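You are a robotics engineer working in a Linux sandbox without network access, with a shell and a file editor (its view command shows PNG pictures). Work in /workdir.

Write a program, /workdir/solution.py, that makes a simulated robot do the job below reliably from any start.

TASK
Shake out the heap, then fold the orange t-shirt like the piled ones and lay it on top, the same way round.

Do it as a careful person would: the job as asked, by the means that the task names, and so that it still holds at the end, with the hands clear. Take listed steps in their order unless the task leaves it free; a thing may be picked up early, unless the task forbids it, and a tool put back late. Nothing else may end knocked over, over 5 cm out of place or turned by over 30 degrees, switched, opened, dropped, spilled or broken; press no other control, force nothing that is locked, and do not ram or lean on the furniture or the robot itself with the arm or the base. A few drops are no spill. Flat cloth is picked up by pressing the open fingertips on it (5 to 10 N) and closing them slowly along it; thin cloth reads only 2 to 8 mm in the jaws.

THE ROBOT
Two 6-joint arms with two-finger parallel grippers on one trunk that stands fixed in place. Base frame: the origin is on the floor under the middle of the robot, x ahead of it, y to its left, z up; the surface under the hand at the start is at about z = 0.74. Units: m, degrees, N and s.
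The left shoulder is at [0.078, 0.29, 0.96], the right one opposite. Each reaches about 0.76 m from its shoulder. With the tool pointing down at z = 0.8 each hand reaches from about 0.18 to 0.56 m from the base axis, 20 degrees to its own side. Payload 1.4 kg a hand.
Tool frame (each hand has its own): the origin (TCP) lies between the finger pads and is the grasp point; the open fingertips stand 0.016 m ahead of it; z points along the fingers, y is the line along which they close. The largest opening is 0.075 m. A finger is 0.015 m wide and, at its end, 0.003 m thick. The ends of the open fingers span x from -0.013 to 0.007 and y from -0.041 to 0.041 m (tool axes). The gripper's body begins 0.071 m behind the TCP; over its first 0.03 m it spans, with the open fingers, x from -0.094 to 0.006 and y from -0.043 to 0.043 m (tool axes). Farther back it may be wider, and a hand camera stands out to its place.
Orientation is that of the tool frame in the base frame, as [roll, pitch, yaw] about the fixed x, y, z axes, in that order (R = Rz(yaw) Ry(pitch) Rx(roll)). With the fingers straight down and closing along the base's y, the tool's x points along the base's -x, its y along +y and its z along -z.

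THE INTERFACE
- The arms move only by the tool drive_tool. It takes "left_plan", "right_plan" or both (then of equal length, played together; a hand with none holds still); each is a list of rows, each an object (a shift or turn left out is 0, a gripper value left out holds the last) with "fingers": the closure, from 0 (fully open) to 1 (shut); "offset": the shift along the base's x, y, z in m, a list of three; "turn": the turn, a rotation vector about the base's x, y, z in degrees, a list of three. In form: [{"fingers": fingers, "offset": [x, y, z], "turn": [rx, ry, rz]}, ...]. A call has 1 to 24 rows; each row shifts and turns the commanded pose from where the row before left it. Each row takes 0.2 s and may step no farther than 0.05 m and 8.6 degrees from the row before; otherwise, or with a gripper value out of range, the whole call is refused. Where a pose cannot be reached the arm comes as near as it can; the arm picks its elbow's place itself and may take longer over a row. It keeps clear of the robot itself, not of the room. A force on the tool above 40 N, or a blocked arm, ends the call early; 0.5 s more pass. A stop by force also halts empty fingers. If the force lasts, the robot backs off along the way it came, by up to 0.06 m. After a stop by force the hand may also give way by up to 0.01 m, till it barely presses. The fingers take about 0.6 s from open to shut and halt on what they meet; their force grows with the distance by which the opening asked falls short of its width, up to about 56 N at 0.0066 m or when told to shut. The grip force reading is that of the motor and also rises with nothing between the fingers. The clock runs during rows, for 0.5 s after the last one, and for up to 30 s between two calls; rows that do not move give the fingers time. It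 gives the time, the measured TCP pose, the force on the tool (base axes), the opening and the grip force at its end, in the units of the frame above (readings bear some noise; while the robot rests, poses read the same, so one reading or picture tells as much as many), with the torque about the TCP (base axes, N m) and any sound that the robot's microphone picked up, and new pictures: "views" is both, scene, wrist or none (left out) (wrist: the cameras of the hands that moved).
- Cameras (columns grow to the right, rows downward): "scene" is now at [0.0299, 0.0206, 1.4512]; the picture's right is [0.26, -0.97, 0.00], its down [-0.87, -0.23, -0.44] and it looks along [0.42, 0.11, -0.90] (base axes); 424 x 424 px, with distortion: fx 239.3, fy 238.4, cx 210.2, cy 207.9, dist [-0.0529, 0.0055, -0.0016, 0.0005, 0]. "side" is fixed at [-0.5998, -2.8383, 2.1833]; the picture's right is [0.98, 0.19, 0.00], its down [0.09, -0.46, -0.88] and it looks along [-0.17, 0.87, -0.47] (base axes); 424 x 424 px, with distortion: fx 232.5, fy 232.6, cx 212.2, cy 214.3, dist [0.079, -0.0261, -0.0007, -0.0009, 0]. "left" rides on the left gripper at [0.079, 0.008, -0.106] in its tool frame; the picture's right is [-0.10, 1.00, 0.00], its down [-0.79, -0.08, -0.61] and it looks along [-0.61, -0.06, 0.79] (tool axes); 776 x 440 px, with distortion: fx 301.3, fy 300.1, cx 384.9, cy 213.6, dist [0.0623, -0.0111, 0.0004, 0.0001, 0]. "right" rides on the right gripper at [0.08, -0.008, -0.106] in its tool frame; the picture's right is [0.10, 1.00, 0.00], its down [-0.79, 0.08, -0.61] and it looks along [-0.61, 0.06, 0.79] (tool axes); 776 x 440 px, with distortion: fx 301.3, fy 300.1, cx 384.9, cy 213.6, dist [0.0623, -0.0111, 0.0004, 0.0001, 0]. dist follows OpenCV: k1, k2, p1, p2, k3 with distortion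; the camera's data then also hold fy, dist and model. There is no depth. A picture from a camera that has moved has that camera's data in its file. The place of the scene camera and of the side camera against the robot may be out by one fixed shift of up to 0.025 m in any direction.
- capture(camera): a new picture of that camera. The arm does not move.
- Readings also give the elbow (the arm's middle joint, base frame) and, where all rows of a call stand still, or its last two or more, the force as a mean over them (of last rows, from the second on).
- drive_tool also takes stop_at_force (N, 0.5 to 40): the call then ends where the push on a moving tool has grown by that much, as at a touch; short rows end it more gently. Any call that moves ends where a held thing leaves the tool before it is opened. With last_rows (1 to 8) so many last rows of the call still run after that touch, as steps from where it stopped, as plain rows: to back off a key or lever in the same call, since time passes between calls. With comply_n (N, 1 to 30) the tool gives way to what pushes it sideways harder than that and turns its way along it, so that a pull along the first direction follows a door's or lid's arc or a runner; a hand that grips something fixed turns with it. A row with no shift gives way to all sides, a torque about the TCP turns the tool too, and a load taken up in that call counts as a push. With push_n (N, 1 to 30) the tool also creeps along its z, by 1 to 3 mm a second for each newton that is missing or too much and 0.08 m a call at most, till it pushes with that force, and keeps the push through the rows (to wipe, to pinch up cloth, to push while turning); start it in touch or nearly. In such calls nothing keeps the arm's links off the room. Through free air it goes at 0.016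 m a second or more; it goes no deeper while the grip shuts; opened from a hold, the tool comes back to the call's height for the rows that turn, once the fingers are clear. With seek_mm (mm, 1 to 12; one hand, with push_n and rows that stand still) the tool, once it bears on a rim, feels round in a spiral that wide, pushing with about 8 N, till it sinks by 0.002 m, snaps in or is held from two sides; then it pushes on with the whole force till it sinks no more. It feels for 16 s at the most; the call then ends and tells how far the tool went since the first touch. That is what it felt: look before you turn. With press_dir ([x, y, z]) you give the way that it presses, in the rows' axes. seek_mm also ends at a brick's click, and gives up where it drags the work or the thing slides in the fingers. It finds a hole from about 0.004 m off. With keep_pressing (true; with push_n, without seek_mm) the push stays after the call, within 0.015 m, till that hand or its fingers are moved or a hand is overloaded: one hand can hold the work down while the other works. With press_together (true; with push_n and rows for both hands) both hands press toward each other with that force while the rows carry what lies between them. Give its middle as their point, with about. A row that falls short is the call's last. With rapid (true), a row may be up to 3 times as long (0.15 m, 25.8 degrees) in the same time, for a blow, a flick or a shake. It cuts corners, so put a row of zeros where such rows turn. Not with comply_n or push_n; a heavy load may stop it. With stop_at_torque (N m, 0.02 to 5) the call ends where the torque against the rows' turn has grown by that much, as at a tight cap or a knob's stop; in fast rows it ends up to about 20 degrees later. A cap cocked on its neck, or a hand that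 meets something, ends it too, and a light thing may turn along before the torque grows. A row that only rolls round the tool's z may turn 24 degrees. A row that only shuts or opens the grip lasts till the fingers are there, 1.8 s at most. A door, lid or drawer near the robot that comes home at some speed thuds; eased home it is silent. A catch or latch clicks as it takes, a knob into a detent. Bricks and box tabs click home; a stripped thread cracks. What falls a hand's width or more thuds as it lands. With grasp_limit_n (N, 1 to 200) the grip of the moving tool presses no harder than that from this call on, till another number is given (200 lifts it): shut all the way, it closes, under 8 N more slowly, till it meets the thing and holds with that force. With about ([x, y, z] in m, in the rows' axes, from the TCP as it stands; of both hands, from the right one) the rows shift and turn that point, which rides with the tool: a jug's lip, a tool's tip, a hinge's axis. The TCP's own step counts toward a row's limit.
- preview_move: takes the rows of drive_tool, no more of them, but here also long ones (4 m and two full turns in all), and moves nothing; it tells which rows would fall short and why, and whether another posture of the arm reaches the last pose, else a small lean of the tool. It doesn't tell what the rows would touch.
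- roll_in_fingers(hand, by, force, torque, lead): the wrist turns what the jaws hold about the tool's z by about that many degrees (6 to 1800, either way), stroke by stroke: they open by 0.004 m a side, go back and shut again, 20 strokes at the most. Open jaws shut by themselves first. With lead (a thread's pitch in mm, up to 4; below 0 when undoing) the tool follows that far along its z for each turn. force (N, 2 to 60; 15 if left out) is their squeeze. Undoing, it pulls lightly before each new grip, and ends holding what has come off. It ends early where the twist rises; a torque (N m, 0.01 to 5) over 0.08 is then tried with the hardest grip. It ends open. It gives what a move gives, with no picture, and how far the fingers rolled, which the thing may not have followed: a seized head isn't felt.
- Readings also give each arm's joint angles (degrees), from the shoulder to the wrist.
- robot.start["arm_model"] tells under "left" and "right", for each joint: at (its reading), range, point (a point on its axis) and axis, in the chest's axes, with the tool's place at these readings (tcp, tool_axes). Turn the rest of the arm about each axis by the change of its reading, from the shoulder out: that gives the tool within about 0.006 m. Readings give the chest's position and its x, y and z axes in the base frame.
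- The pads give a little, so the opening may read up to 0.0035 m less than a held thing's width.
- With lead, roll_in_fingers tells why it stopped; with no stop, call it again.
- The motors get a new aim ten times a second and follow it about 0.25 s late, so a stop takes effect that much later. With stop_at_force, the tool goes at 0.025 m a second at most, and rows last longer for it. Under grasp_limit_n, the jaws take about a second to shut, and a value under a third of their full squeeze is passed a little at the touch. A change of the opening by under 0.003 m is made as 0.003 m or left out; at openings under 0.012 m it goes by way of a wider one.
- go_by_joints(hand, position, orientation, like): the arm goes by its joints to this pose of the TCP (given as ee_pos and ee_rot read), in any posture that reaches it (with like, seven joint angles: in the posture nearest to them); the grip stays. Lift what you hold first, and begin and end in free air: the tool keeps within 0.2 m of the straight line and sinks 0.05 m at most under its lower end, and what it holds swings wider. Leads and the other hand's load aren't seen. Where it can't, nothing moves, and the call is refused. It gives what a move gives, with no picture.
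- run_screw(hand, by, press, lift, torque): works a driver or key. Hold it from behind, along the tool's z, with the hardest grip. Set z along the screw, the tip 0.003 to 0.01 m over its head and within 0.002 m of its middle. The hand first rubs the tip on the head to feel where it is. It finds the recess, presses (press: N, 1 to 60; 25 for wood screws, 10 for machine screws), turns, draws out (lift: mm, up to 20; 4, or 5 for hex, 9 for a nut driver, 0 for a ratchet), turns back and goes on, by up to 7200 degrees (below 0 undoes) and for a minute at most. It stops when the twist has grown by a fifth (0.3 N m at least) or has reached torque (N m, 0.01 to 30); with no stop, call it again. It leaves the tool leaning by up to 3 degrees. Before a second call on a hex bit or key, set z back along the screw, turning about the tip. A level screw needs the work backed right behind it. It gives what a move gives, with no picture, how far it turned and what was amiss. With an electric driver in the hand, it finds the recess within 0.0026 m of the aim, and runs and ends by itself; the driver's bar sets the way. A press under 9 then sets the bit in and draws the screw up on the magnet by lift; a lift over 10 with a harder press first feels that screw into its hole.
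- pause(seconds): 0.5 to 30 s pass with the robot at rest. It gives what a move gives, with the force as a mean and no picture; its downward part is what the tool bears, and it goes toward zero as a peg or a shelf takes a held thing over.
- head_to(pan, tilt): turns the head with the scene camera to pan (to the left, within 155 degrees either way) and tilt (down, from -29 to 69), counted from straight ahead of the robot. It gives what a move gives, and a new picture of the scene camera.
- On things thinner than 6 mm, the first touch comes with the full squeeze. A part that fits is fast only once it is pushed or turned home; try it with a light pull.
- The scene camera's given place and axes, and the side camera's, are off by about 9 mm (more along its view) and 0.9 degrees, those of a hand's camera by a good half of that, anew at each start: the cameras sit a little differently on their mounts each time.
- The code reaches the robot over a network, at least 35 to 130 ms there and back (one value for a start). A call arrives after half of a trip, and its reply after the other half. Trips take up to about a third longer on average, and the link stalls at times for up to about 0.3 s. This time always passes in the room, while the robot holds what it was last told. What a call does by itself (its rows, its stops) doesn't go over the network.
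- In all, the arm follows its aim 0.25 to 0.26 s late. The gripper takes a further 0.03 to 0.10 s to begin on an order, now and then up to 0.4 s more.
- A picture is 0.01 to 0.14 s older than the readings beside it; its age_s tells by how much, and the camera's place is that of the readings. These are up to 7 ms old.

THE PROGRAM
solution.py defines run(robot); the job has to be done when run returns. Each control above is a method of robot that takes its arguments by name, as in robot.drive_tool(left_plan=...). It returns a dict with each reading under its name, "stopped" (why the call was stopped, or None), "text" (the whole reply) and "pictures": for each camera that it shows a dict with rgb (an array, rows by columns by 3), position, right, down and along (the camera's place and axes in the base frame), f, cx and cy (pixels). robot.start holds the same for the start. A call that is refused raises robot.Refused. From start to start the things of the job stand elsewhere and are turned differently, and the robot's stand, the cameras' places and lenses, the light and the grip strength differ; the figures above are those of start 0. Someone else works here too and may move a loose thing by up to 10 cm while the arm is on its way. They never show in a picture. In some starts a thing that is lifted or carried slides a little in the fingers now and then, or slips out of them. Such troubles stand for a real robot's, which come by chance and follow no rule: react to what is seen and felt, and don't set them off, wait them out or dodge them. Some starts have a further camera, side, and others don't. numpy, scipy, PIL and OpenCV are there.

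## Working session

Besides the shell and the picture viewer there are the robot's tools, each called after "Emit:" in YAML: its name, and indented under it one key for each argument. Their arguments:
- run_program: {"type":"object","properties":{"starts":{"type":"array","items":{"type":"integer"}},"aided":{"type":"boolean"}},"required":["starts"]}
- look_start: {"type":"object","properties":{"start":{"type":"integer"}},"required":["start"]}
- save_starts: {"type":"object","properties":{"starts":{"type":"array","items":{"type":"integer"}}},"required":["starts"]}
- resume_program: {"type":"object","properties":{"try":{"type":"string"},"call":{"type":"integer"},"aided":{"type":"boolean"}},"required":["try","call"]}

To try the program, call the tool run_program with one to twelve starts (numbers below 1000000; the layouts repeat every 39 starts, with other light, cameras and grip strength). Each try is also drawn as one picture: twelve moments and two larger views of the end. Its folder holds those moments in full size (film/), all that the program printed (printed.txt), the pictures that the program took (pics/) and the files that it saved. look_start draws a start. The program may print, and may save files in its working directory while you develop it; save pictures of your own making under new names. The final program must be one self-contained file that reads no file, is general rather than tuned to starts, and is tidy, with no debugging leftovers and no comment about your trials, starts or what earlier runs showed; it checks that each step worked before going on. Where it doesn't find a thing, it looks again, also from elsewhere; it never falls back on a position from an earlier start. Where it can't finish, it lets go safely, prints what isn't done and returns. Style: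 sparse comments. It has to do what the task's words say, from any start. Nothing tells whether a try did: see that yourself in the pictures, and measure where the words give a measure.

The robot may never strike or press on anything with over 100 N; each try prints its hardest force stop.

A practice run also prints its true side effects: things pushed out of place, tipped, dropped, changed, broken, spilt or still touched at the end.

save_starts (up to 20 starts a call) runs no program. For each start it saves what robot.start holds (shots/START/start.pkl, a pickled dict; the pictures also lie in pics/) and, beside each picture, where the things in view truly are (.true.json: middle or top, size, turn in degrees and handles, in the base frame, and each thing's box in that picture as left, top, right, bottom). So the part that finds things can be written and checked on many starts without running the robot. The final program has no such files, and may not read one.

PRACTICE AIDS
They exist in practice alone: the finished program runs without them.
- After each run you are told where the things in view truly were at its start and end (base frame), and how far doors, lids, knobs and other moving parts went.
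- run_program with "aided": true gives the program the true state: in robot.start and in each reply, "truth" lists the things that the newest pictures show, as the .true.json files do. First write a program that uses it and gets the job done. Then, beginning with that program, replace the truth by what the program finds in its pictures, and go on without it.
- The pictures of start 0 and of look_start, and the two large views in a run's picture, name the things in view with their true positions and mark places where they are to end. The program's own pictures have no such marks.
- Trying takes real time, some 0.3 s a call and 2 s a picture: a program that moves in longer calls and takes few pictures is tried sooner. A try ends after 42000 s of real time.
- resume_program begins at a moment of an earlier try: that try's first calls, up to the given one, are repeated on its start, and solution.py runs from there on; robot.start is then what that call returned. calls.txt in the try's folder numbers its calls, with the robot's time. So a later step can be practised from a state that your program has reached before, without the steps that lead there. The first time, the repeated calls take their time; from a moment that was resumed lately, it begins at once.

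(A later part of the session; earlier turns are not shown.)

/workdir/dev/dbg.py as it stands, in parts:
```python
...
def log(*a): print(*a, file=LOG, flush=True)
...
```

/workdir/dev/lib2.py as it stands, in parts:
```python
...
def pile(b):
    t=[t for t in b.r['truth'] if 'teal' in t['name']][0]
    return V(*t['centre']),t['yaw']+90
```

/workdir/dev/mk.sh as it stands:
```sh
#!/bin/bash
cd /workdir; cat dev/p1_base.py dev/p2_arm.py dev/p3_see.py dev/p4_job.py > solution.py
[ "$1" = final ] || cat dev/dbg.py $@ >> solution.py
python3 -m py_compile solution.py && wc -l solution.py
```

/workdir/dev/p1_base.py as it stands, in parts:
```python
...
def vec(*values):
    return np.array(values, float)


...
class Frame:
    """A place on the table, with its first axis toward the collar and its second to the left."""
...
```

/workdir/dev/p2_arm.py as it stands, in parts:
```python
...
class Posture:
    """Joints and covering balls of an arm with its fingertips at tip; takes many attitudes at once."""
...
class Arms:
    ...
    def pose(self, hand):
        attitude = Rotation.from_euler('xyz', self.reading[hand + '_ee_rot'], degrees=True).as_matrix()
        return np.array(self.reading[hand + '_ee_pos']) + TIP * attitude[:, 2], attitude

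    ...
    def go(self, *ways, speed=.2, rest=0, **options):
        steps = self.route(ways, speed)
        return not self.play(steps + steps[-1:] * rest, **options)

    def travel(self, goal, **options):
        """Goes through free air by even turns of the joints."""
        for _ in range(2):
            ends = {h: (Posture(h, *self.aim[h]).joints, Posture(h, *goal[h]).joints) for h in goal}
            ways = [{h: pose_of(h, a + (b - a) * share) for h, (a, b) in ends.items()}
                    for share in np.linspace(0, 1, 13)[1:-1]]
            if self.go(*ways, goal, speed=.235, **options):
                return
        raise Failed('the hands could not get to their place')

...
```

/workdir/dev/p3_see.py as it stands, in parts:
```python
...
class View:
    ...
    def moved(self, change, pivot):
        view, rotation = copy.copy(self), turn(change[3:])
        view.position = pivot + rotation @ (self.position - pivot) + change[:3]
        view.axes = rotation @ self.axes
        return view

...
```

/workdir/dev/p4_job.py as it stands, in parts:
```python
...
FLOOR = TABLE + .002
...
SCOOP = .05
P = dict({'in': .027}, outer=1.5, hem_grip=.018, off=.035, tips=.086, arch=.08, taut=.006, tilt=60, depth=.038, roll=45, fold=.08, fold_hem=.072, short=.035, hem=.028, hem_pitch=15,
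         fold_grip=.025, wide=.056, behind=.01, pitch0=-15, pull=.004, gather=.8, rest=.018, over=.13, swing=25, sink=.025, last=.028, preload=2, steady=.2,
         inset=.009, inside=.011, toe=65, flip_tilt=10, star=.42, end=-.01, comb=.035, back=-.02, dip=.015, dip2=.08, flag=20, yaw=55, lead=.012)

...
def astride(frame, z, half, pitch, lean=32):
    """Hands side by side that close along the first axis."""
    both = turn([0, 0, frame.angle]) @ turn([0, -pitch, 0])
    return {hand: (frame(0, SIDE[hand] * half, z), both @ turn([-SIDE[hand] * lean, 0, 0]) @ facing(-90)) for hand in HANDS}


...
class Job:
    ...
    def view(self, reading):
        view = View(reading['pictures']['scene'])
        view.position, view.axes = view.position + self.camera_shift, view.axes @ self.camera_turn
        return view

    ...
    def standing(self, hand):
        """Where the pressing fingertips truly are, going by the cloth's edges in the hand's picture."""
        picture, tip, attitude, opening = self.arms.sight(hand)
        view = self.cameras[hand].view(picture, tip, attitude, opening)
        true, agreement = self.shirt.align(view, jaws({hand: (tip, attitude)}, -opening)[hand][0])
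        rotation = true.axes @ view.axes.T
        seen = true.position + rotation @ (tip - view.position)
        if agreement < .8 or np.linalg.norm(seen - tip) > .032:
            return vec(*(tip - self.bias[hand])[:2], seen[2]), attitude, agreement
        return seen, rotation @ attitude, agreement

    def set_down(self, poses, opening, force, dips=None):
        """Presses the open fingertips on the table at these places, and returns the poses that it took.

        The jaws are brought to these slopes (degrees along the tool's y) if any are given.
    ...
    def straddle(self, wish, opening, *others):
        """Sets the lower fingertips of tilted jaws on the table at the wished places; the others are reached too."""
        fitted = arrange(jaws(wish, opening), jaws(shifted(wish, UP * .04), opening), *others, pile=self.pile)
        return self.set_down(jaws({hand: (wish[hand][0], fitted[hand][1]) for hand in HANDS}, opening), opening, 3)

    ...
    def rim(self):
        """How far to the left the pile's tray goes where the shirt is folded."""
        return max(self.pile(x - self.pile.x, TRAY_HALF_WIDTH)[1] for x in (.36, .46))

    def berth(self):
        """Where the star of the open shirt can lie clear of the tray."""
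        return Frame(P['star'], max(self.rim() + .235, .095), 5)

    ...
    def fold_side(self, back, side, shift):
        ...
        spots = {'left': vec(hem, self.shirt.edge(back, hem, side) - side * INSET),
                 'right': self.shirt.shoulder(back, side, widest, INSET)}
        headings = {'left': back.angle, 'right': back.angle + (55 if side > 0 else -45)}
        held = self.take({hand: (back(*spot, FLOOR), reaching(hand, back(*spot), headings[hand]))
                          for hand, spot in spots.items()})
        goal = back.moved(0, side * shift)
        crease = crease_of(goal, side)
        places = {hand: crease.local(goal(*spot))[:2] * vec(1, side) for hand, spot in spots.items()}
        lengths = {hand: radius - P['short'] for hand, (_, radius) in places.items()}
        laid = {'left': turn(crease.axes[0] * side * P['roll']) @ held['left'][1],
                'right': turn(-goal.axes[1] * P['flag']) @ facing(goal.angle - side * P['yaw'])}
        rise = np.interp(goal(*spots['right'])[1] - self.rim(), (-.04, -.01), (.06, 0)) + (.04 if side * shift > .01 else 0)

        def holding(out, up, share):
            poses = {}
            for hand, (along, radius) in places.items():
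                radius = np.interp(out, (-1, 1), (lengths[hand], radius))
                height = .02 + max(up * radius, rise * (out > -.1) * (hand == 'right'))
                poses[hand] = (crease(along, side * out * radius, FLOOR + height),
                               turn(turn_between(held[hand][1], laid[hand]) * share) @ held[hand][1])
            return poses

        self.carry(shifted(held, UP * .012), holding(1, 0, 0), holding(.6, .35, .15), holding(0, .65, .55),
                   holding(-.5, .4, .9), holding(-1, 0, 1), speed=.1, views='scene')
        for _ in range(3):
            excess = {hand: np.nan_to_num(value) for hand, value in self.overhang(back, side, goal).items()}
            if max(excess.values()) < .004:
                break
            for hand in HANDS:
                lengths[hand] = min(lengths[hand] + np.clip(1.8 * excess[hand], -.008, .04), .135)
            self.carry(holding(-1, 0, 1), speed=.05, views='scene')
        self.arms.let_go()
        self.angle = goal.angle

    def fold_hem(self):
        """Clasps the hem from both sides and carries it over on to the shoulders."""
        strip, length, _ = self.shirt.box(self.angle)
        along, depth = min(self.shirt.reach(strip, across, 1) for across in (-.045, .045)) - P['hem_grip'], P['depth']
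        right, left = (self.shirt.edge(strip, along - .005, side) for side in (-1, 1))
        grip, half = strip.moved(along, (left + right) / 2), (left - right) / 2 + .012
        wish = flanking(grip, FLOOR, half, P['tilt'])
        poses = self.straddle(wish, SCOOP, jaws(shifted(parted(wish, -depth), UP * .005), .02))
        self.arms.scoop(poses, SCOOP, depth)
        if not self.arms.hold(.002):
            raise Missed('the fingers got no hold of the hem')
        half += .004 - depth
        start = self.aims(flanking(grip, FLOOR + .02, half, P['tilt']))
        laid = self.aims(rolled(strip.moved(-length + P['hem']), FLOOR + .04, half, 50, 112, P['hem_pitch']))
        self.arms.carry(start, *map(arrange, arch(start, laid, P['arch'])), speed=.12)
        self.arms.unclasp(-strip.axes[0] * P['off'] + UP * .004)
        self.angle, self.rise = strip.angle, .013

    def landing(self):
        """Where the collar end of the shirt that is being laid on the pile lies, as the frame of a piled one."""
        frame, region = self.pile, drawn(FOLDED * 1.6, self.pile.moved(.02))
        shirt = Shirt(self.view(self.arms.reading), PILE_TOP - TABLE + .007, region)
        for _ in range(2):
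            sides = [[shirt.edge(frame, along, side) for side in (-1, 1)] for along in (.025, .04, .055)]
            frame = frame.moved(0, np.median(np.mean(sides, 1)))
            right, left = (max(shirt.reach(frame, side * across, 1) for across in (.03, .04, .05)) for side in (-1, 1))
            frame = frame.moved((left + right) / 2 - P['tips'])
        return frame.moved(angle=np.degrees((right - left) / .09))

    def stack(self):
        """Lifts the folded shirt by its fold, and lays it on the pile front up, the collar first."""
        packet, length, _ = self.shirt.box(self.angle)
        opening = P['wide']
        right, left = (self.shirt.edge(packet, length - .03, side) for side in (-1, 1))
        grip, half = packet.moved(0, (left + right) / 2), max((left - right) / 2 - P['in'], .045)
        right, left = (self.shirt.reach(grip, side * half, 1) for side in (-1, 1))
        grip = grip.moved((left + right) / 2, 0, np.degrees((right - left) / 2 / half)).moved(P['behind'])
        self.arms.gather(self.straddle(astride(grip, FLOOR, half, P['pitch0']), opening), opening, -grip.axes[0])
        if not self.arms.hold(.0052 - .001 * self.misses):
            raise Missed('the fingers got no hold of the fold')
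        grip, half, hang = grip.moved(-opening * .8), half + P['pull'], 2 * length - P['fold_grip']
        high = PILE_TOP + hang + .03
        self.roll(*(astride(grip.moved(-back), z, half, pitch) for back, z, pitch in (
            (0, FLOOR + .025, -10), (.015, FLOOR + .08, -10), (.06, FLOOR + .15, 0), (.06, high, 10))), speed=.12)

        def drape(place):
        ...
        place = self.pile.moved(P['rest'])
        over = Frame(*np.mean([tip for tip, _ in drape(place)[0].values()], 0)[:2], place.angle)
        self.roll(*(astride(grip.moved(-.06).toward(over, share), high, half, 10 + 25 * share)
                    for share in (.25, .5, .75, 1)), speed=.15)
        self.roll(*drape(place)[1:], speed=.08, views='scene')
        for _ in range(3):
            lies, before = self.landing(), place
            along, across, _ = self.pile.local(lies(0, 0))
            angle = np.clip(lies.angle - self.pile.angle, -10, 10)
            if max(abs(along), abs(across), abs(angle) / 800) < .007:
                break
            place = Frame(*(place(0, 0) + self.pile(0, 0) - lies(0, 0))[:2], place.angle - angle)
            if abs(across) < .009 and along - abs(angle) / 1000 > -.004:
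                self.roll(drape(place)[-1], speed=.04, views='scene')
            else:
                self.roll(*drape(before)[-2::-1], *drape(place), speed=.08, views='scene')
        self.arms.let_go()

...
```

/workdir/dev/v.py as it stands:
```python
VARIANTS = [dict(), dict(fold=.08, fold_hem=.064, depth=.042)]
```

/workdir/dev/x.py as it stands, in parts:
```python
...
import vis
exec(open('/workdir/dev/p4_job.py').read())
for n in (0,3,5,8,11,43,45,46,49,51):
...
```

```bash
cd /workdir; grep -vE " T c" runs/048_start52/log.txt | sed -n '22,75p' | sed 's/t=[0-9/]*//; s/  */ /g; s/set_down>set_down/sd/; s/cpu.*//' | cut -c1-190
```

```text
016 shake_out>take>sd | l [0.305 0.254 0.778] e[ 3 -2 6] F[0 2 3] g0.0395 | r [0.282 0.006 0.776] e[-1 -2 4] F[-2 -4 1] g0.0401
017 shake_out>take>sd>press | l [0.299 0.257 0.74 ] e[ 4 -3 4] F[0 0 4] g0.0395 | r [0.282 0.008 0.743] e[ 6 6 14] F[2 3 7] g0.0401
018 shake_out>take>sd>press | l [0.299 0.257 0.74 ] e[ 8 -5 8] F[ 2 -1 8] g0.0395 | r [0.282 0.008 0.743] e[ 6 6 14] F[2 3 7] g0.0401
 stand left off [-4. -6. 3.] rot(tool) [ 1.1 -1. 0.2] slope -2.4 agree 1.00 at [0.295 0.251] 
 stand right off [-12. 10. -0.] rot(tool) [ 0.1 -0.7 -0.9] slope -1.3 agree 1.00 at [0.271 0.019] 
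019 shake_out>take>sd | l [0.304 0.26 0.758] e[-1 -3 1] F[-2 0 1] g0.0395 | r [ 0.291 -0.006 0.753] e[-6 -3 -7] F[ 2 4 -3] g0.0401
020 shake_out>take>sd>press | l [0.307 0.26 0.739] e[ 8 -5 7] F[ 0 -1 6] g0.0395 | r [ 0.295 -0.002 0.742] e[ 6 6 14] F[2 3 7] g0.0401
 stand left off [-2. -5. 3.] rot(tool) [ 1. -0.8 0.9] slope -1.4 agree 1.00 at [0.305 0.256] 
 stand right off [-11. 12. 0.] rot(tool) [ 0.1 -1.4 -0.9] slope -1.3 agree 1.00 at [0.284 0.01 ] 
021 shake_out>take>pinch | l [0.31 0.258 0.739] e[12 -8 6] F[2 0 5] g0.0021 | r [0.301 0.002 0.743] e[13 10 14] F[2 2 6] g0.0025
022 shake_out>carry>carry | l [0.35 0.227 1.137] e[ 0 -6 -2] F[ 0 1 -2] g0.0019 | r [ 0.38 -0.038 1.136] e[-2 5 -7] F[2 3 1] g0.0023
023 shake_out>shake | l [0.348 0.228 1.124] e[-2 -5 -1] F[ 2 -1 2] g0.0019 | r [ 0.382 -0.038 1.126] e[ 0 6 -2] F[1 3 3] g0.0023
024 shake_out>carry>carry | l [0.243 0.221 1.112] e[ 2 -2 -3] F[ 1 -4 -2] g0.0017 | r [ 0.272 -0.044 1.117] e[0 8 0] F[0 3 3] g0.0023
025 shake_out>carry>carry | l [0.611 0.248 0.76 ] e[ 1 -8 7] F[-8 -4 3] g0.0017 | r [ 0.638 -0.015 0.762] e[-4 5 7] F[-10 -3 1] g0.0023
026 shake_out | l [0.611 0.252 0.76 ] e[ 1 -4 7] F[-1 -1 1] g0.0298 | r [ 0.641 -0.02 0.762] e[-1 0 7] F[-4 -1 1] g0.0302
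027 shake_out | l [0.637 0.312 0.842] e[ -2 -2 -11] F[-7 -3 -1] g0.0298 | r [ 0.68 -0.072 0.845] e[ -1 0 -11] F[ 8 3 -2] g0.0302
028 look>park>travel | l [0.255 0.519 0.96 ] e[ 5 -1 0] F[2 1 1] g0.0298 | r [ 0.203 -0.583 0.978] e[ 3 -3 -2] F[ 1 -1 0] g0.0302
029 look 
 see: pile (0.317 -0.298 26.4) area 0.0937 | pile err [-7. 1.] -0.6
030 smooth>slide>travel | l [0.398 0.242 0.849] e[ 2 -3 4] F[0 0 1] g0.0298 | r [ 0.403 -0.082 0.848] e[-3 1 3] F[2 1 1] g0.0302
031 smooth>slide | l [0.399 0.242 0.78 ] e[ 4 -3 5] F[-1 -1 2] g0.0148 | r [ 0.408 -0.081 0.782] e[2 2 7] F[0 0 1] g0.0154
032 smooth>slide>press | l [0.397 0.243 0.745] e[ 6 -3 5] F[-1 0 2] g0.0148 | r [ 0.405 -0.083 0.744] e[3 3 6] F[0 1 2] g0.0154
033 smooth>slide | l [0.396 0.281 0.742] e[ 6 -13 3] F[ 4 -3 2] g0.0148 | r [ 0.414 -0.105 0.742] e[ 2 13 6] F[3 4 3] g0.0152
034 smooth>slide | l [0.393 0.279 0.838] e[-2 -2 -5] F[ 3 0 -2] g0.0148 | r [ 0.411 -0.108 0.835] e[-4 -2 -7] F[-3 -1 -2] g0.0154
035 look>park>travel | l [0.251 0.518 0.955] e[ 1 -2 -5] F[3 2 0] g0.0148 | r [ 0.198 -0.58 0.976] e[-2 0 -4] F[-1 3 -3] g0.0154
036 look 
 see: pile (0.318 -0.299 26.7) area 0.0926 | pile err [-7. 0.] -0.3
 wish {'left': [0.635, -0.002], 'right': [0.399, -0.091]}
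037 fold_right>fold_side>take>sd>travel | l [0.656 0.005 0.855] e[-2 -2 3] F[0 1 0] g0.0148 | r [ 0.376 -0.1 0.858] e[0 0 6] F[-1 0 0] g0.0154
038 fold_right>fold_side>take>sd | l [ 0.637 -0.002 0.779] e[2 0 7] F[-7 4 0] g0.0397 | r [ 0.398 -0.09 0.779] e[-1 2 7] F[0 0 1] g0.0403
039 fold_right>fold_side>take>sd>press | l [ 0.637 -0.002 0.738] e[ 30 -15 45] F[0 0 6] g0.0397 | r [ 0.398 -0.092 0.741] e[ 9 7 13] F[2 1 6] g0.0403
 stand left off [-2. 12. 5.] rot(tool) [ 0.1 -1.2 -1.4] slope -0.1 agree 0.92 at [0.635 0.01 ] 
 stand right off [-0. 0. 3.] rot(tool) [-3.6 -4.1 -0.9] slope 4.6 agree 0.92 at [ 0.398 -0.092] 
040 fold_right>fold_side>take>sd | l [ 0.629 -0.008 0.74 ] e[ -3 4 -15] F[-4 3 -1] g0.0397 | r [ 0.396 -0.094 0.756] e[-2 -2 -1] F[ 0 -1 0] g0.0403
041 fold_right>fold_side>take>sd>press | l [ 0.635 -0.012 0.737] e[ 32 -15 50] F[-6 3 8] g0.0399 | r [ 0.4 -0.093 0.742] e[10 6 16] F[3 1 8] g0.0403
 stand left off [-9. 16. 6.] rot(tool) [ 0. -0.8 -1.1] slope 1.8 agree 0.97 at [0.627 0.004] 
 stand right off [ 6. -1. 0.] rot(tool) [-4.1 -4.5 -1.6] slope 2.3 agree 1.00 at [ 0.406 -0.094] 
042 fold_right>fold_side>take>sd | l [ 0.638 -0.014 0.754] e[-1 3 0] F[-8 5 1] g0.0397 | r [ 0.389 -0.091 0.753] e[-3 -2 -5] F[ 2 0 -2] g0.0403
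043 fold_right>fold_side>take>sd>press | l [ 0.645 -0.02 0.738] e[ 34 -18 53] F[-2 1 7] g0.0397 | r [ 0.395 -0.089 0.742] e[11 7 16] F[3 1 7] g0.0403
 stand left off [-15. -4. 6.] rot(tool) [-3.2 -3.9 -1.3] slope 3.7 agree 0.97 at [ 0.63 -0.024] 
 stand right off [ 7. 0. -0.] rot(tool) [-3.7 -6. -1.7] slope 1.0 agree 1.00 at [ 0.402 -0.089] 
044 fold_right>fold_side>take>pinch | l [ 0.649 -0.018 0.739] e[ 38 -16 54] F[ 2 -1 6] g0.0000 | r [ 0.4 -0.085 0.742] e[15 12 15] F[-1 0 6] g0.0023
 MISSED the fingers got no hold of the shirt
045 | l [ 0.651 -0.01 0.748] e[2 8 1] F[-4 4 4] g0.0000 | r [ 0.397 -0.087 0.746] e[-3 -2 -4] F[-4 -2 0] g0.0023
 !! ['left hand out of reach, approached as far as the arm can: row 5 (row 5: the arm is stretched; short by 0.006 m and 0.0 degrees)']
046 let_go | l [ 0.647 -0.017 0.748] e[-4 -7 0] F[-3 2 4] g0.0300 | r [ 0.396 -0.089 0.745] e[-1 -2 0] F[-2 -2 1] g0.0302
047 let_go | l [0.628 0.005 0.808] e[-23 -3 -39] F[ 5 -3 -2] g0.0300 | r [ 0.368 -0.094 0.849] e[-4 -3 -7] F[2 1 0] g0.0302
048 look>park>travel | l [0.232 0.521 0.93 ] e[-18 1 -30] F[2 2 0] g0.0300 | r [ 0.196 -0.583 0.971] e[-4 -3 -9] F[-2 3 -3] g0.0302
049 look 
 see: pile (0.318 -0.298 26.4) area 0.0933 | pile err [-7. 1.] -0.6
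 wish {'left': [0.62, -0.016], 'right': [0.401, -0.093]}
050 fold_right>fold_side>take>sd>travel | l [ 0.622 -0.009 0.825] e[-21 -2 -27] F[-10 6 2] g0.0300 | r [ 0.375 -0.107 0.852] e[-3 -5 0] F[-2 -1 1] g0.0302
051 fold_right>fold_side>take>sd | l [ 0.603 -0.018 0.75 ] e[-17 -2 -22] F[-10 6 2] g0.0401 | r [ 0.394 -0.098 0.771] e[-6 -4 -1] F[-4 -2 1] g0.0403
052 fold_right>fold_side>take>sd>press | l [ 0.622 -0.027 0.737] e[ 33 -28 50] F[-4 3 12] g0.0401 | r [ 0.402 -0.097 0.74 ] e[10 7 16] F[2 1 9] g0.0401
```

```bash
cd /workdir; sed -n '44,49p' runs/048_start52/calls.txt | cut -c1-700; grep -h "!!" runs/04[78]*/log.txt | cut -c1-150 | sed 's/[0-9]\+/N/g' | sort | uniq -c; python3 - <<'E'
import glob,re,numpy as np
for f in sorted(glob.glob('runs/04[78]*/log.txt')):
    es=[]
    for l in open(f):
        if 'park>travel' in l: es.append(max(np.abs(np.array(e.split(),float)).max() for e in re.findall(r'e\[([^\]]*)\]',l)))
    print(f[5:-8],np.array(es).astype(int))
E
```

```text
44 111.5 s drive_tool
45 113.1 s drive_tool
46 114.2 s drive_tool
47 116.3 s drive_tool
48 120.4 s drive_tool
49 120.5 s capture
      4    !! ["stopped in row N (left hand): the force on the tool changed by as much as was asked; the commanded pose now lies on the row's line, as far alo
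      3    !! ["stopped in row N (right hand): the force on the tool changed by as much as was asked; the commanded pose now lies on the row's line, as far a
      7    !! ["stopped in row N (right hand): the force on the tool changed by as much as was asked; the commanded pose now lies on the row's line, as far al
      1    !! ['left hand out of reach, approached as far as the arm can: row N (row N: joint N at its end (N is at the shoulder); short by N.N m and N.N de
      4    !! ['left hand out of reach, approached as far as the arm can: row N (row N: the arm is stretched; short by N.N m and N.N degrees)']
      1    !! ['stopped in row N (left hand): the arm was blocked; the commanded pose is now the measured one']
      1    !! ['stopped in row N (left hand): the force on the tool passed its limit at N N (the readings are from after the stop); the commanded pose is now
047_start0 [2 4 7 6 2 3 4 3]
047_start11 [4 3 4 7 7 2 3 7 7]
047_start2 [3]
047_start3 [3 4 4 6 4 4 3 3 3]
047_start43 [5 3 3 6 3 2 3 7 5]
047_start45 [1 3 2 4 3 4 4 4 4]
047_start46 [2 4 5 8 8 4 2 6 8]
047_start48 [7 3 4 5 5 3 2]
047_start49 [4 3 6 5 5 5 3 4 3]
047_start5 [1 4 4 8 4 4 4 5 6]
047_start51 [3 5 5 5 6 5 3 3 2]
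047_start8 [4 4 5 4 6 3 6 5]
048_start10 [6 2 5 4 7 4 3 2 4 4]
048_start2 [3 2 4 5 5 3 6 4 6 7]
048_start39 [2 3 4 7 8 2 3 4 6 6]
048_start4 [2 2 4 5 6 3 2 4 6 4]
048_start40 [4 4 6 5 7 3 3 5 4 3]
048_start47 [1 3 4 4 4 3 2 6 5]
048_start50 [3 6 3 2 6 3 2 4 5 7]
048_start52 [  5   6   3   5   5  30  29  30 203 202]
048_start53 [2 3 5 4 6 3 2 6 6]
048_start6 [5 3 6 3 5 5 5 3 4 5 5]
048_start7 [3 4 4 5 4 8 2 3 3 3 3 4 5]
048_start9 [3 3 3 4 6 5 4 2 4 4]
```

```bash
cd /workdir; python3 - <<'E'
import glob,re,numpy as np,ast
for f in sorted(glob.glob('runs/04[78]*/log.txt')):
    L=open(f).read().split('\n'); s=f[5:-8]
    for key in ('fold_right','fold_left','fold_hem'):
        for i,l in enumerate(L):
            if 'wish' in l and key in L[i+1]:
                w=ast.literal_eval(l.split('wish')[1].strip()); s+=' | %s L %s %.3f'%(key[5:],w['left'],np.hypot(w['left'][0]-.06,w['left'][1]-.3))
                if key=='fold_hem': s+=' R %.3f'%np.hypot(w['right'][0]-.06,w['right'][1]+.3)
                break
    print(s, sum('scoop' in l and i+1<len(L) and '!!' in L[i+1] for i,l in enumerate(L)))
E
cat dev/dry.py | head -60
```

```text
047_start0 | hem L [0.612, 0.132] 0.577 R 0.630 0
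047_start11 | hem L [0.585, 0.155] 0.545 R 0.637 0
047_start2 0
047_start3 | hem L [0.615, 0.114] 0.585 R 0.614 0
047_start43 | hem L [0.603, 0.148] 0.564 R 0.636 1
047_start45 | hem L [0.61, 0.157] 0.568 R 0.661 0
047_start46 | hem L [0.608, 0.146] 0.569 R 0.652 0
047_start48 | hem L [0.594, 0.144] 0.556 R 0.643 1
047_start49 | hem L [0.609, 0.163] 0.566 R 0.670 0
047_start5 | hem L [0.62, 0.12] 0.588 R 0.626 0
047_start51 | hem L [0.527, 0.214] 0.475 R 0.623 1
047_start8 | hem L [0.589, 0.204] 0.538 R 0.658 2
048_start10 | right L [0.628, -0.007] 0.646 | left L [0.63, 0.174] 0.584 | hem L [0.627, 0.146] 0.588 R 0.656 1
048_start2 | right L [0.625, -0.01] 0.644 | left L [0.611, 0.17] 0.566 | hem L [0.605, 0.144] 0.567 R 0.624 0
048_start39 | right L [0.619, 0.028] 0.622 | left L [0.599, 0.178] 0.553 | hem L [0.59, 0.137] 0.554 R 0.637 1
048_start4 | right L [0.629, -0.003] 0.645 | left L [0.617, 0.174] 0.571 | hem L [0.604, 0.154] 0.563 R 0.637 0
048_start40 | right L [0.633, -0.01] 0.651 | left L [0.613, 0.18] 0.566 | hem L [0.603, 0.139] 0.566 R 0.641 1
048_start47 | right L [0.629, 0.034] 0.628 | left L [0.604, 0.188] 0.555 | hem L [0.579, 0.21] 0.527 R 0.681 1
048_start50 | right L [0.625, 0.0] 0.640 | left L [0.589, 0.172] 0.544 | hem L [0.589, 0.137] 0.554 R 0.627 0
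048_start52 | right L [0.635, -0.002] 0.649 | left L [0.61, 0.217] 0.556 | hem L [0.598, 0.176] 0.552 R 0.654 4
048_start53 | right L [0.62, -0.024] 0.647 | left L [0.617, 0.166] 0.573 | hem L [0.611, 0.118] 0.580 R 0.637 1
048_start6 | right L [0.639, 0.012] 0.647 | left L [0.624, 0.186] 0.575 | hem L [0.611, 0.165] 0.567 R 0.673 0
048_start7 | right L [0.632, -0.003] 0.647 | left L [0.609, 0.18] 0.562 | hem L [0.603, 0.145] 0.565 R 0.656 0
048_start9 | right L [0.622, -0.015] 0.644 | left L [0.616, 0.174] 0.570 | hem L [0.617, 0.134] 0.581 R 0.647 1
import sys,os,pickle,json,numpy as np,traceback
from scipy.spatial.transform import Rotation as Rot
exec(''.join(open(f'/workdir/dev/{n}.py').read() for n in('p1_base','p2_arm','p3_see','p4_job')))
def tf(T):
    o=[t for t in T if 'orange' in t['name']][0]; c=np.array(o['own_corners']); hem=c[:2].mean(0); d=o['neck']-hem; a=np.degrees(np.arctan2(d[1],d[0]))
    p=[t for t in T if 'teal' in t['name']][0]
    return Frame(*hem[:2],a).moved(.219),Frame(*p['centre'][:2],p['yaw']+90)
Job.standing=lambda s,h:(vec(*s.wish[h][0][:2],s.arms.pose(h)[0][2]),s.wish[h][1],1)
d0=Job.set_down
def sd(s,w,*a): r=d0x(s,w,*a); s.bias=dict.fromkeys(HANDS,np.zeros(3)); return r
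def d0x(s,w,*a): s.wish={h:(p[0]*vec(1,1,0)+UP*(.743+abs(p[1][2,1])*a[0]/2),p[1]) for h,p in w.items()}; return d0(s,w,*a)
Job.set_down=sd
class Fake:
    class Refused(Exception): pass
    def __init__(s,n):
        s.start=pickle.load(open(f'/workdir/shots/{n%39}/start.pkl','rb'))
        s.truth=json.load(open(f'/workdir/shots/{n%39}/pics/000_scene.true.json'))['things']
        s.r=dict(s.start,stopped=None,text=''); s.stats={}; s.pile=None
        s.p={h:np.array(s.r[h+'_ee_pos']) for h in HANDS}
        s.R={h:Rot.from_euler('xyz',s.r[h+'_ee_rot'],degrees=True) for h in s.p}
    def drive_tool(s,left_plan=None,right_plan=None,rapid=False,**k):
        s.r=dict(s.r); st=traceback.extract_stack(); fr=[f for f in st if f.filename=='<string>']
        tag='%s:%d>%s'%(fr[0].name,fr[0].lineno,fr[1].name if len(fr)>2 else '')
        for i in range(len(left_plan or right_plan)):
            A={}
            for h,pl in(('left',left_plan),('right',right_plan)):
                if pl:
                    row=pl[i]; m=3 if rapid else 1
                    if np.linalg.norm(row['offset'])>.05*m or np.linalg.norm(row['turn'])>8.6*m: print('REFUSED',tag,row)
                    s.p[h]=s.p[h]+row['offset']; s.R[h]=Rot.from_rotvec(row['turn'],degrees=True)*s.R[h]
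                    if 'fingers' in row: s.r[h+'_finger_gap']=round(max(.007,.075*(1-row['fingers'])),4)
                R=s.R[h].as_matrix(); tip=s.p[h]+TIP*R[:,2]; A[h]=a=Posture(h,tip,R)
                tr=a.clearance
                s.note(tag,'slack'+h[0],a.slack,-2); s.note(tag,'trunk'+h[0],tr*1e3,4)
                if 'travel' in [f.name for f in fr]: s.note(tag,'z'+h[0],(tip[2]-(.82 if np.linalg.norm(s.pile.local(tip)[:2])<.16 else .75))*1e3,8)
                p=s.p[h].copy(); p[2]=max(p[2],.743-.016*R[2,2])
                s.r[h+'_ee_pos']=p.tolist(); s.r[h+'_ee_rot']=s.R[h].as_euler('xyz',degrees=True).tolist(); s.r[h+'_force']=[0,0,7]
            s.note(tag,'gap',gaps(A['left'].balls[None],A['right'].balls[None])[0,0]*1e3,25)
        s.r['time']+=.5+.2*len(left_plan or right_plan)
        return s.r
    def note(s,tag,k,v,lim):
        if v<lim: d=s.stats.setdefault(tag,{}); d[k]=min(d.get(k,1e9),round(float(v)))
if __name__=='__main__':
  for n in (map(int,sys.argv[1:]) if sys.argv[1:] else range(20)):
    exec(open("/workdir/dev/v.py").readline()); P.update(VARIANTS[n//39%len(VARIANTS)]); r=Fake(n); j=Job(r); S,j.pile=tf(r.truth); r.pile=j.pile; a=j.arms
    a.park()
    a.travel(arrange({'left': (S(-.02, 0, .79), facing(S.angle, -10)),'right': (j.pile(0, 0, .83), facing(j.pile.angle, -10))})); a.go(arrange(shifted(a.aim,UP*.07)))
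    def shape(c,f): sh=Shirt.__new__(Shirt); sh.mask=drawn(c,f); sh.rise=0; sh.spread=sh.face_down=lambda:f; sh.half_folded=lambda a:f; j.shirt=sh
    shape(SHIRT,S)
    def look(): a.park(); shape(SHIRT,Frame(.51,(S.y+j.berth().y)/2,S.angle/3))
    j.look=look; j.overhang=lambda *a:dict(left=0,right=0); j.landing=lambda:j.pile.moved(.0,.012)
    j.shake_out(); a.park(); S=j.berth(); shape(SHIRT*(-1,.9),S); j.smooth(); a.park(); rim=j.rim(); shape(SHIRT*(-1,1),S)
    j.fold_right(); a.park(); G=S.moved(0,-max(S.y-max(rim+.15,np.clip(rim+.19,.055,.07)),0)); shape(SHIRT*(-1,1),G)
    j.fold_left(); a.park(); S=G.moved(0,max(rim+.19-G(-.08,0)[1],0)); shape(np.c_[-SHIRT[:,0]*.94-.008,SHIRT[:,1].clip(-.075,.075)],S)
    j.fold_hem(); a.park(); shape(np.c_[(-SHIRT[:,0]).clip(-1,.03),SHIRT[:,1].clip(-.08,.08)],S); j.stack(); a.park()
    print(n,'t %.0f'%(r.r['time']),r.stats)
```

```bash
cd /workdir; python3 - <<'E'
import re
def sub(f,a,b):
    s=open(f).read(); assert s.count(a)==1,(a,s.count(a)); open(f,'w').write(s.replace(a,b))
f='dev/p2_arm.py'
sub(f,'''        for _ in range(2):
            ends = {h: (Posture(h, *self.aim[h]).joints, Posture(h, *goal[h]).joints) for h in goal}''','''        for _ in range(3):
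            ends = {h: (Posture(h, *self.aim[h]).joints, Posture(h, *goal[h]).joints) for h in goal}''')
sub(f,'''            if self.go(*ways, goal, speed=.235, **options):
                return
''','''            arrived = self.go(*ways, goal, speed=.235, **options)
            astray = [hand for hand in goal if np.linalg.norm(self.pose(hand)[0] - goal[hand][0]) > .016]
            if arrived and not astray:
                return
            self.aim.update({hand: self.pose(hand) for hand in astray})
''')
f='dev/p4_job.py'
sub(f,"depth=.038, roll=45, fold=.08, fold_hem=.072, short=.035, hem=.028,","depth=.042, roll=45, fold=.08, fold_hem=.06, short=.035, hem=.054, tense=.01,")
sub(f,"star=.42,","star=.40,")
sub(f,'''            return vec(*(tip - self.bias[hand])[:2], seen[2]), attitude, agreement
''','''            return vec(*(tip - self.bias[hand])[:2], seen[2]), attitude, agreement
        ray = (tip - view.position) / np.linalg.norm(tip - view.position)
        if self.rise > .01 and ray[2] > -.6:  # a grazing view of a thick packet tells no distance
            level = ray * (1, 1, 0) / np.linalg.norm(ray[:2])
            seen -= level * (level @ (seen - tip))
''')
sub(f,"opening), opening, 3)","opening), opening, P['straddle'])")
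sub(f,"tense=.01,","tense=.01, straddle=3,")
sub(f,"lengths = {hand: radius - P['short'] for hand, (_, radius) in places.items()}","lengths = {hand: radius - P['short'] - .012 * (side > 0 and hand == 'right') for hand, (_, radius) in places.items()}")
sub(f,"half += .004 - depth","half += P['tense'] - depth")
sub(f,"astride(grip, FLOOR, half, P['pitch0'])","astride(grip, FLOOR, half, P['pitch0'] - 4 * self.misses)")
sub(f,'''        for _ in range(3):
            lies, before = self.landing(), place
''','''        for trust in (.6, 0, 0):
            lies, before = self.landing(), place
''')
sub(f,"angle = np.clip(lies.angle - self.pile.angle, -10, 10)","angle = trust * np.clip(lies.angle - self.pile.angle + 2, -11, 11)")
sub(f,"if max(abs(along), abs(across), abs(angle) / 800) < .007:","if max(abs(along), abs(across), abs(angle) / 400) < .007:")
sub(f,"if abs(across) < .009 and along - abs(angle) / 1000 > -.004:","if abs(across) < .008 and abs(angle) < 2.8 and along > -.004:")
open('dev/v.py','w').write("VARIANTS = [dict(), dict(pitch0=-20, straddle=4, wide=.052)]\n")
E
timeout 500 python3 dev/dry.py 0 1 5 8 11 12 13 16 39 47 51 2>&1 | cut -c1-420
```

```text
0 t 168 {'stack:1059>roll': {'slackl': -13}}
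1 t 171 {}
5 t 184 {}
8 t 171 {'shake_out:907>carry': {'slackl': -7}, 'fold_right:944>fold_side': {'gap': 24}}
11 t 185 {'stack:1059>roll': {'slackl': -30}}
12 t 187 {'shake_out:907>carry': {'slackl': -7}}
13 t 186 {'shake_out:907>carry': {'slackl': -3}}
16 t 186 {'shake_out:907>carry': {'slackl': -4}}
39 t 169 {'stack:1059>roll': {'slackl': -13}}
47 t 172 {'shake_out:907>carry': {'slackl': -7}, 'fold_right:944>fold_side': {'gap': 24}}
51 t 188 {'shake_out:907>carry': {'slackl': -7}}
```

```bash
cd /workdir; cat dev/p1_base.py dev/p2_arm.py dev/p3_see.py dev/p4_job.py | sed -n '907p;1059p'; sed -i "s/            s.note(tag,'gap'/            if os.environ.get('V') and min(a.slack for a in A.values())<-2: print(tag,{h:(s.p[h].round(3),a.joints.round()) for h,a in A.items() if a.slack<-2})\n            s.note(tag,'gap'/" dev/dry.py; V=1 python3 dev/dry.py 8 11 | cut -c1-200
```

```text
        self.carry(holding(place.moved(P['back'] - .01), length + .025, 45, .8), speed=.12)
                self.roll(*drape(before)[-2::-1], *drape(place), speed=.08, views='scene')
shake_out:907>carry {'left': (array([0.231, 0.27 , 1.133]), array([ 16., -41., 103.,  85., -11., -83.]))}
shake_out:907>carry {'left': (array([0.21 , 0.268, 1.132]), array([ 13., -42., 101.,  90.,  -8., -82.]))}
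8 t 171 {'shake_out:907>carry': {'slackl': -7}, 'fold_right:944>fold_side': {'gap': 24}}
stack:1059>roll {'left': (array([ 0.509, -0.331,  0.968]), array([-58.,  82.,  26., -13.,  -1.,  99.]))}
stack:1059>roll {'left': (array([ 0.51 , -0.331,  0.953]), array([-57.,  82.,  28., -13.,  -3.,  99.]))}
stack:1059>roll {'left': (array([ 0.511, -0.331,  0.905]), array([-56.,  86.,  27., -15.,  -8.,  95.]))}
stack:1059>roll {'left': (array([ 0.512, -0.331,  0.889]), array([-56.,  90.,  24., -17.,  -7.,  91.]))}
stack:1059>roll {'left': (array([ 0.507, -0.331,  0.876]), array([-56.,  90.,  26., -20.,  -7.,  89.]))}
stack:1059>roll {'left': (array([ 0.505, -0.332,  0.875]), array([-57.,  89.,  28., -20.,  -7.,  89.]))}
stack:1059>roll {'left': (array([ 0.512, -0.331,  0.886]), array([-56.,  90.,  23., -17.,  -7.,  90.]))}
stack:1059>roll {'left': (array([ 0.511, -0.331,  0.902]), array([-56.,  87.,  27., -16.,  -8.,  94.]))}
stack:1059>roll {'left': (array([ 0.511, -0.331,  0.918]), array([-56.,  84.,  28., -13.,  -8.,  98.]))}
stack:1059>roll {'left': (array([ 0.509, -0.331,  0.964]), array([-57.,  82.,  26., -13.,  -2.,  99.]))}
stack:1059>roll {'left': (array([ 0.509, -0.332,  0.978]), array([-58.,  83.,  23., -12.,   1.,  98.]))}
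stack:1059>roll {'left': (array([ 0.509, -0.334,  0.978]), array([-58.,  86.,  14.,  -6.,   1.,  90.]))}
stack:1059>roll {'left': (array([ 0.51 , -0.336,  0.978]), array([-58.,  86.,  14.,  -6.,   1.,  83.]))}
stack:1059>roll {'left': (array([ 0.51 , -0.339,  0.978]), array([-58.,  85.,  14.,  -5.,   1.,  75.]))}
stack:1059>roll {'left': (array([ 0.511, -0.341,  0.978]), array([-58.,  85.,  14.,  -5.,   1.,  67.]))}
stack:1059>roll {'left': (array([ 0.511, -0.343,  0.978]), array([-58.,  84.,  14.,  -4.,   1.,  59.]))}
stack:1059>roll {'left': (array([ 0.511, -0.343,  0.964]), array([-57.,  85.,  14.,  -3.,  -2.,  59.]))}
stack:1059>roll {'left': (array([ 0.512, -0.343,  0.949]), array([-57.,  86.,  14.,  -3.,  -4.,  59.]))}
stack:1059>roll {'left': (array([ 0.512, -0.343,  0.934]), array([-56.,  87.,  14.,  -2.,  -7.,  59.]))}
stack:1059>roll {'left': (array([ 0.513, -0.343,  0.918]), array([-56.,  88.,  14.,  -2.,  -8.,  61.]))}
stack:1059>roll {'left': (array([ 0.513, -0.343,  0.903]), array([-57.,  90.,  14.,  -4.,  -5.,  64.]))}
stack:1059>roll {'left': (array([ 0.513, -0.343,  0.887]), array([-57.,  92.,  14.,  -6.,  -3.,  67.]))}
stack:1059>roll {'left': (array([ 0.506, -0.344,  0.876]), array([-58.,  93.,  14.,  -8.,  -3.,  72.]))}
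stack:1059>roll {'left': (array([ 0.493, -0.346,  0.869]), array([-58.,  94.,  14.,  -8.,  -4.,  78.]))}
stack:1059>roll {'left': (array([ 0.48 , -0.348,  0.862]), array([-59.,  91.,  23., -14.,  -6.,  84.]))}
11 t 185 {'stack:1059>roll': {'slackl': -30}}
```

```bash
cd /workdir; python3 - <<'E'
def sub(f,a,b):
    s=open(f).read(); assert s.count(a)==1,(a,s.count(a)); open(f,'w').write(s.replace(a,b))
f='dev/p4_job.py'
sub(f,"return Frame(P['star'], max(self.rim() + .235, .095), 5)","y = max(self.rim() + .235, .095)\n        return Frame(np.interp(y, (.1, .15), (P['star'], .418)), y, 5)")
sub('dev/dry.py',"j.landing=lambda:j.pile.moved(.0,.012)","Q=[j.pile,j.pile,j.pile.moved(0,.012)]; j.landing=Q.pop")
E
timeout 500 python3 dev/dry.py 0 5 8 11 12 13 16 2>&1 | cut -c1-420; dev/mk.sh dev/v.py; for p in 2 3 4; do cp dev/p${p}_[asj]*.py dev/p${p}_049.py; done
```

```text
0 t 156 {}
5 t 172 {}
8 t 157 {'fold_left:949>fold_side': {'gap': 24}}
11 t 171 {}
12 t 175 {}
13 t 172 {}
16 t 173 {}
1196 solution.py
```

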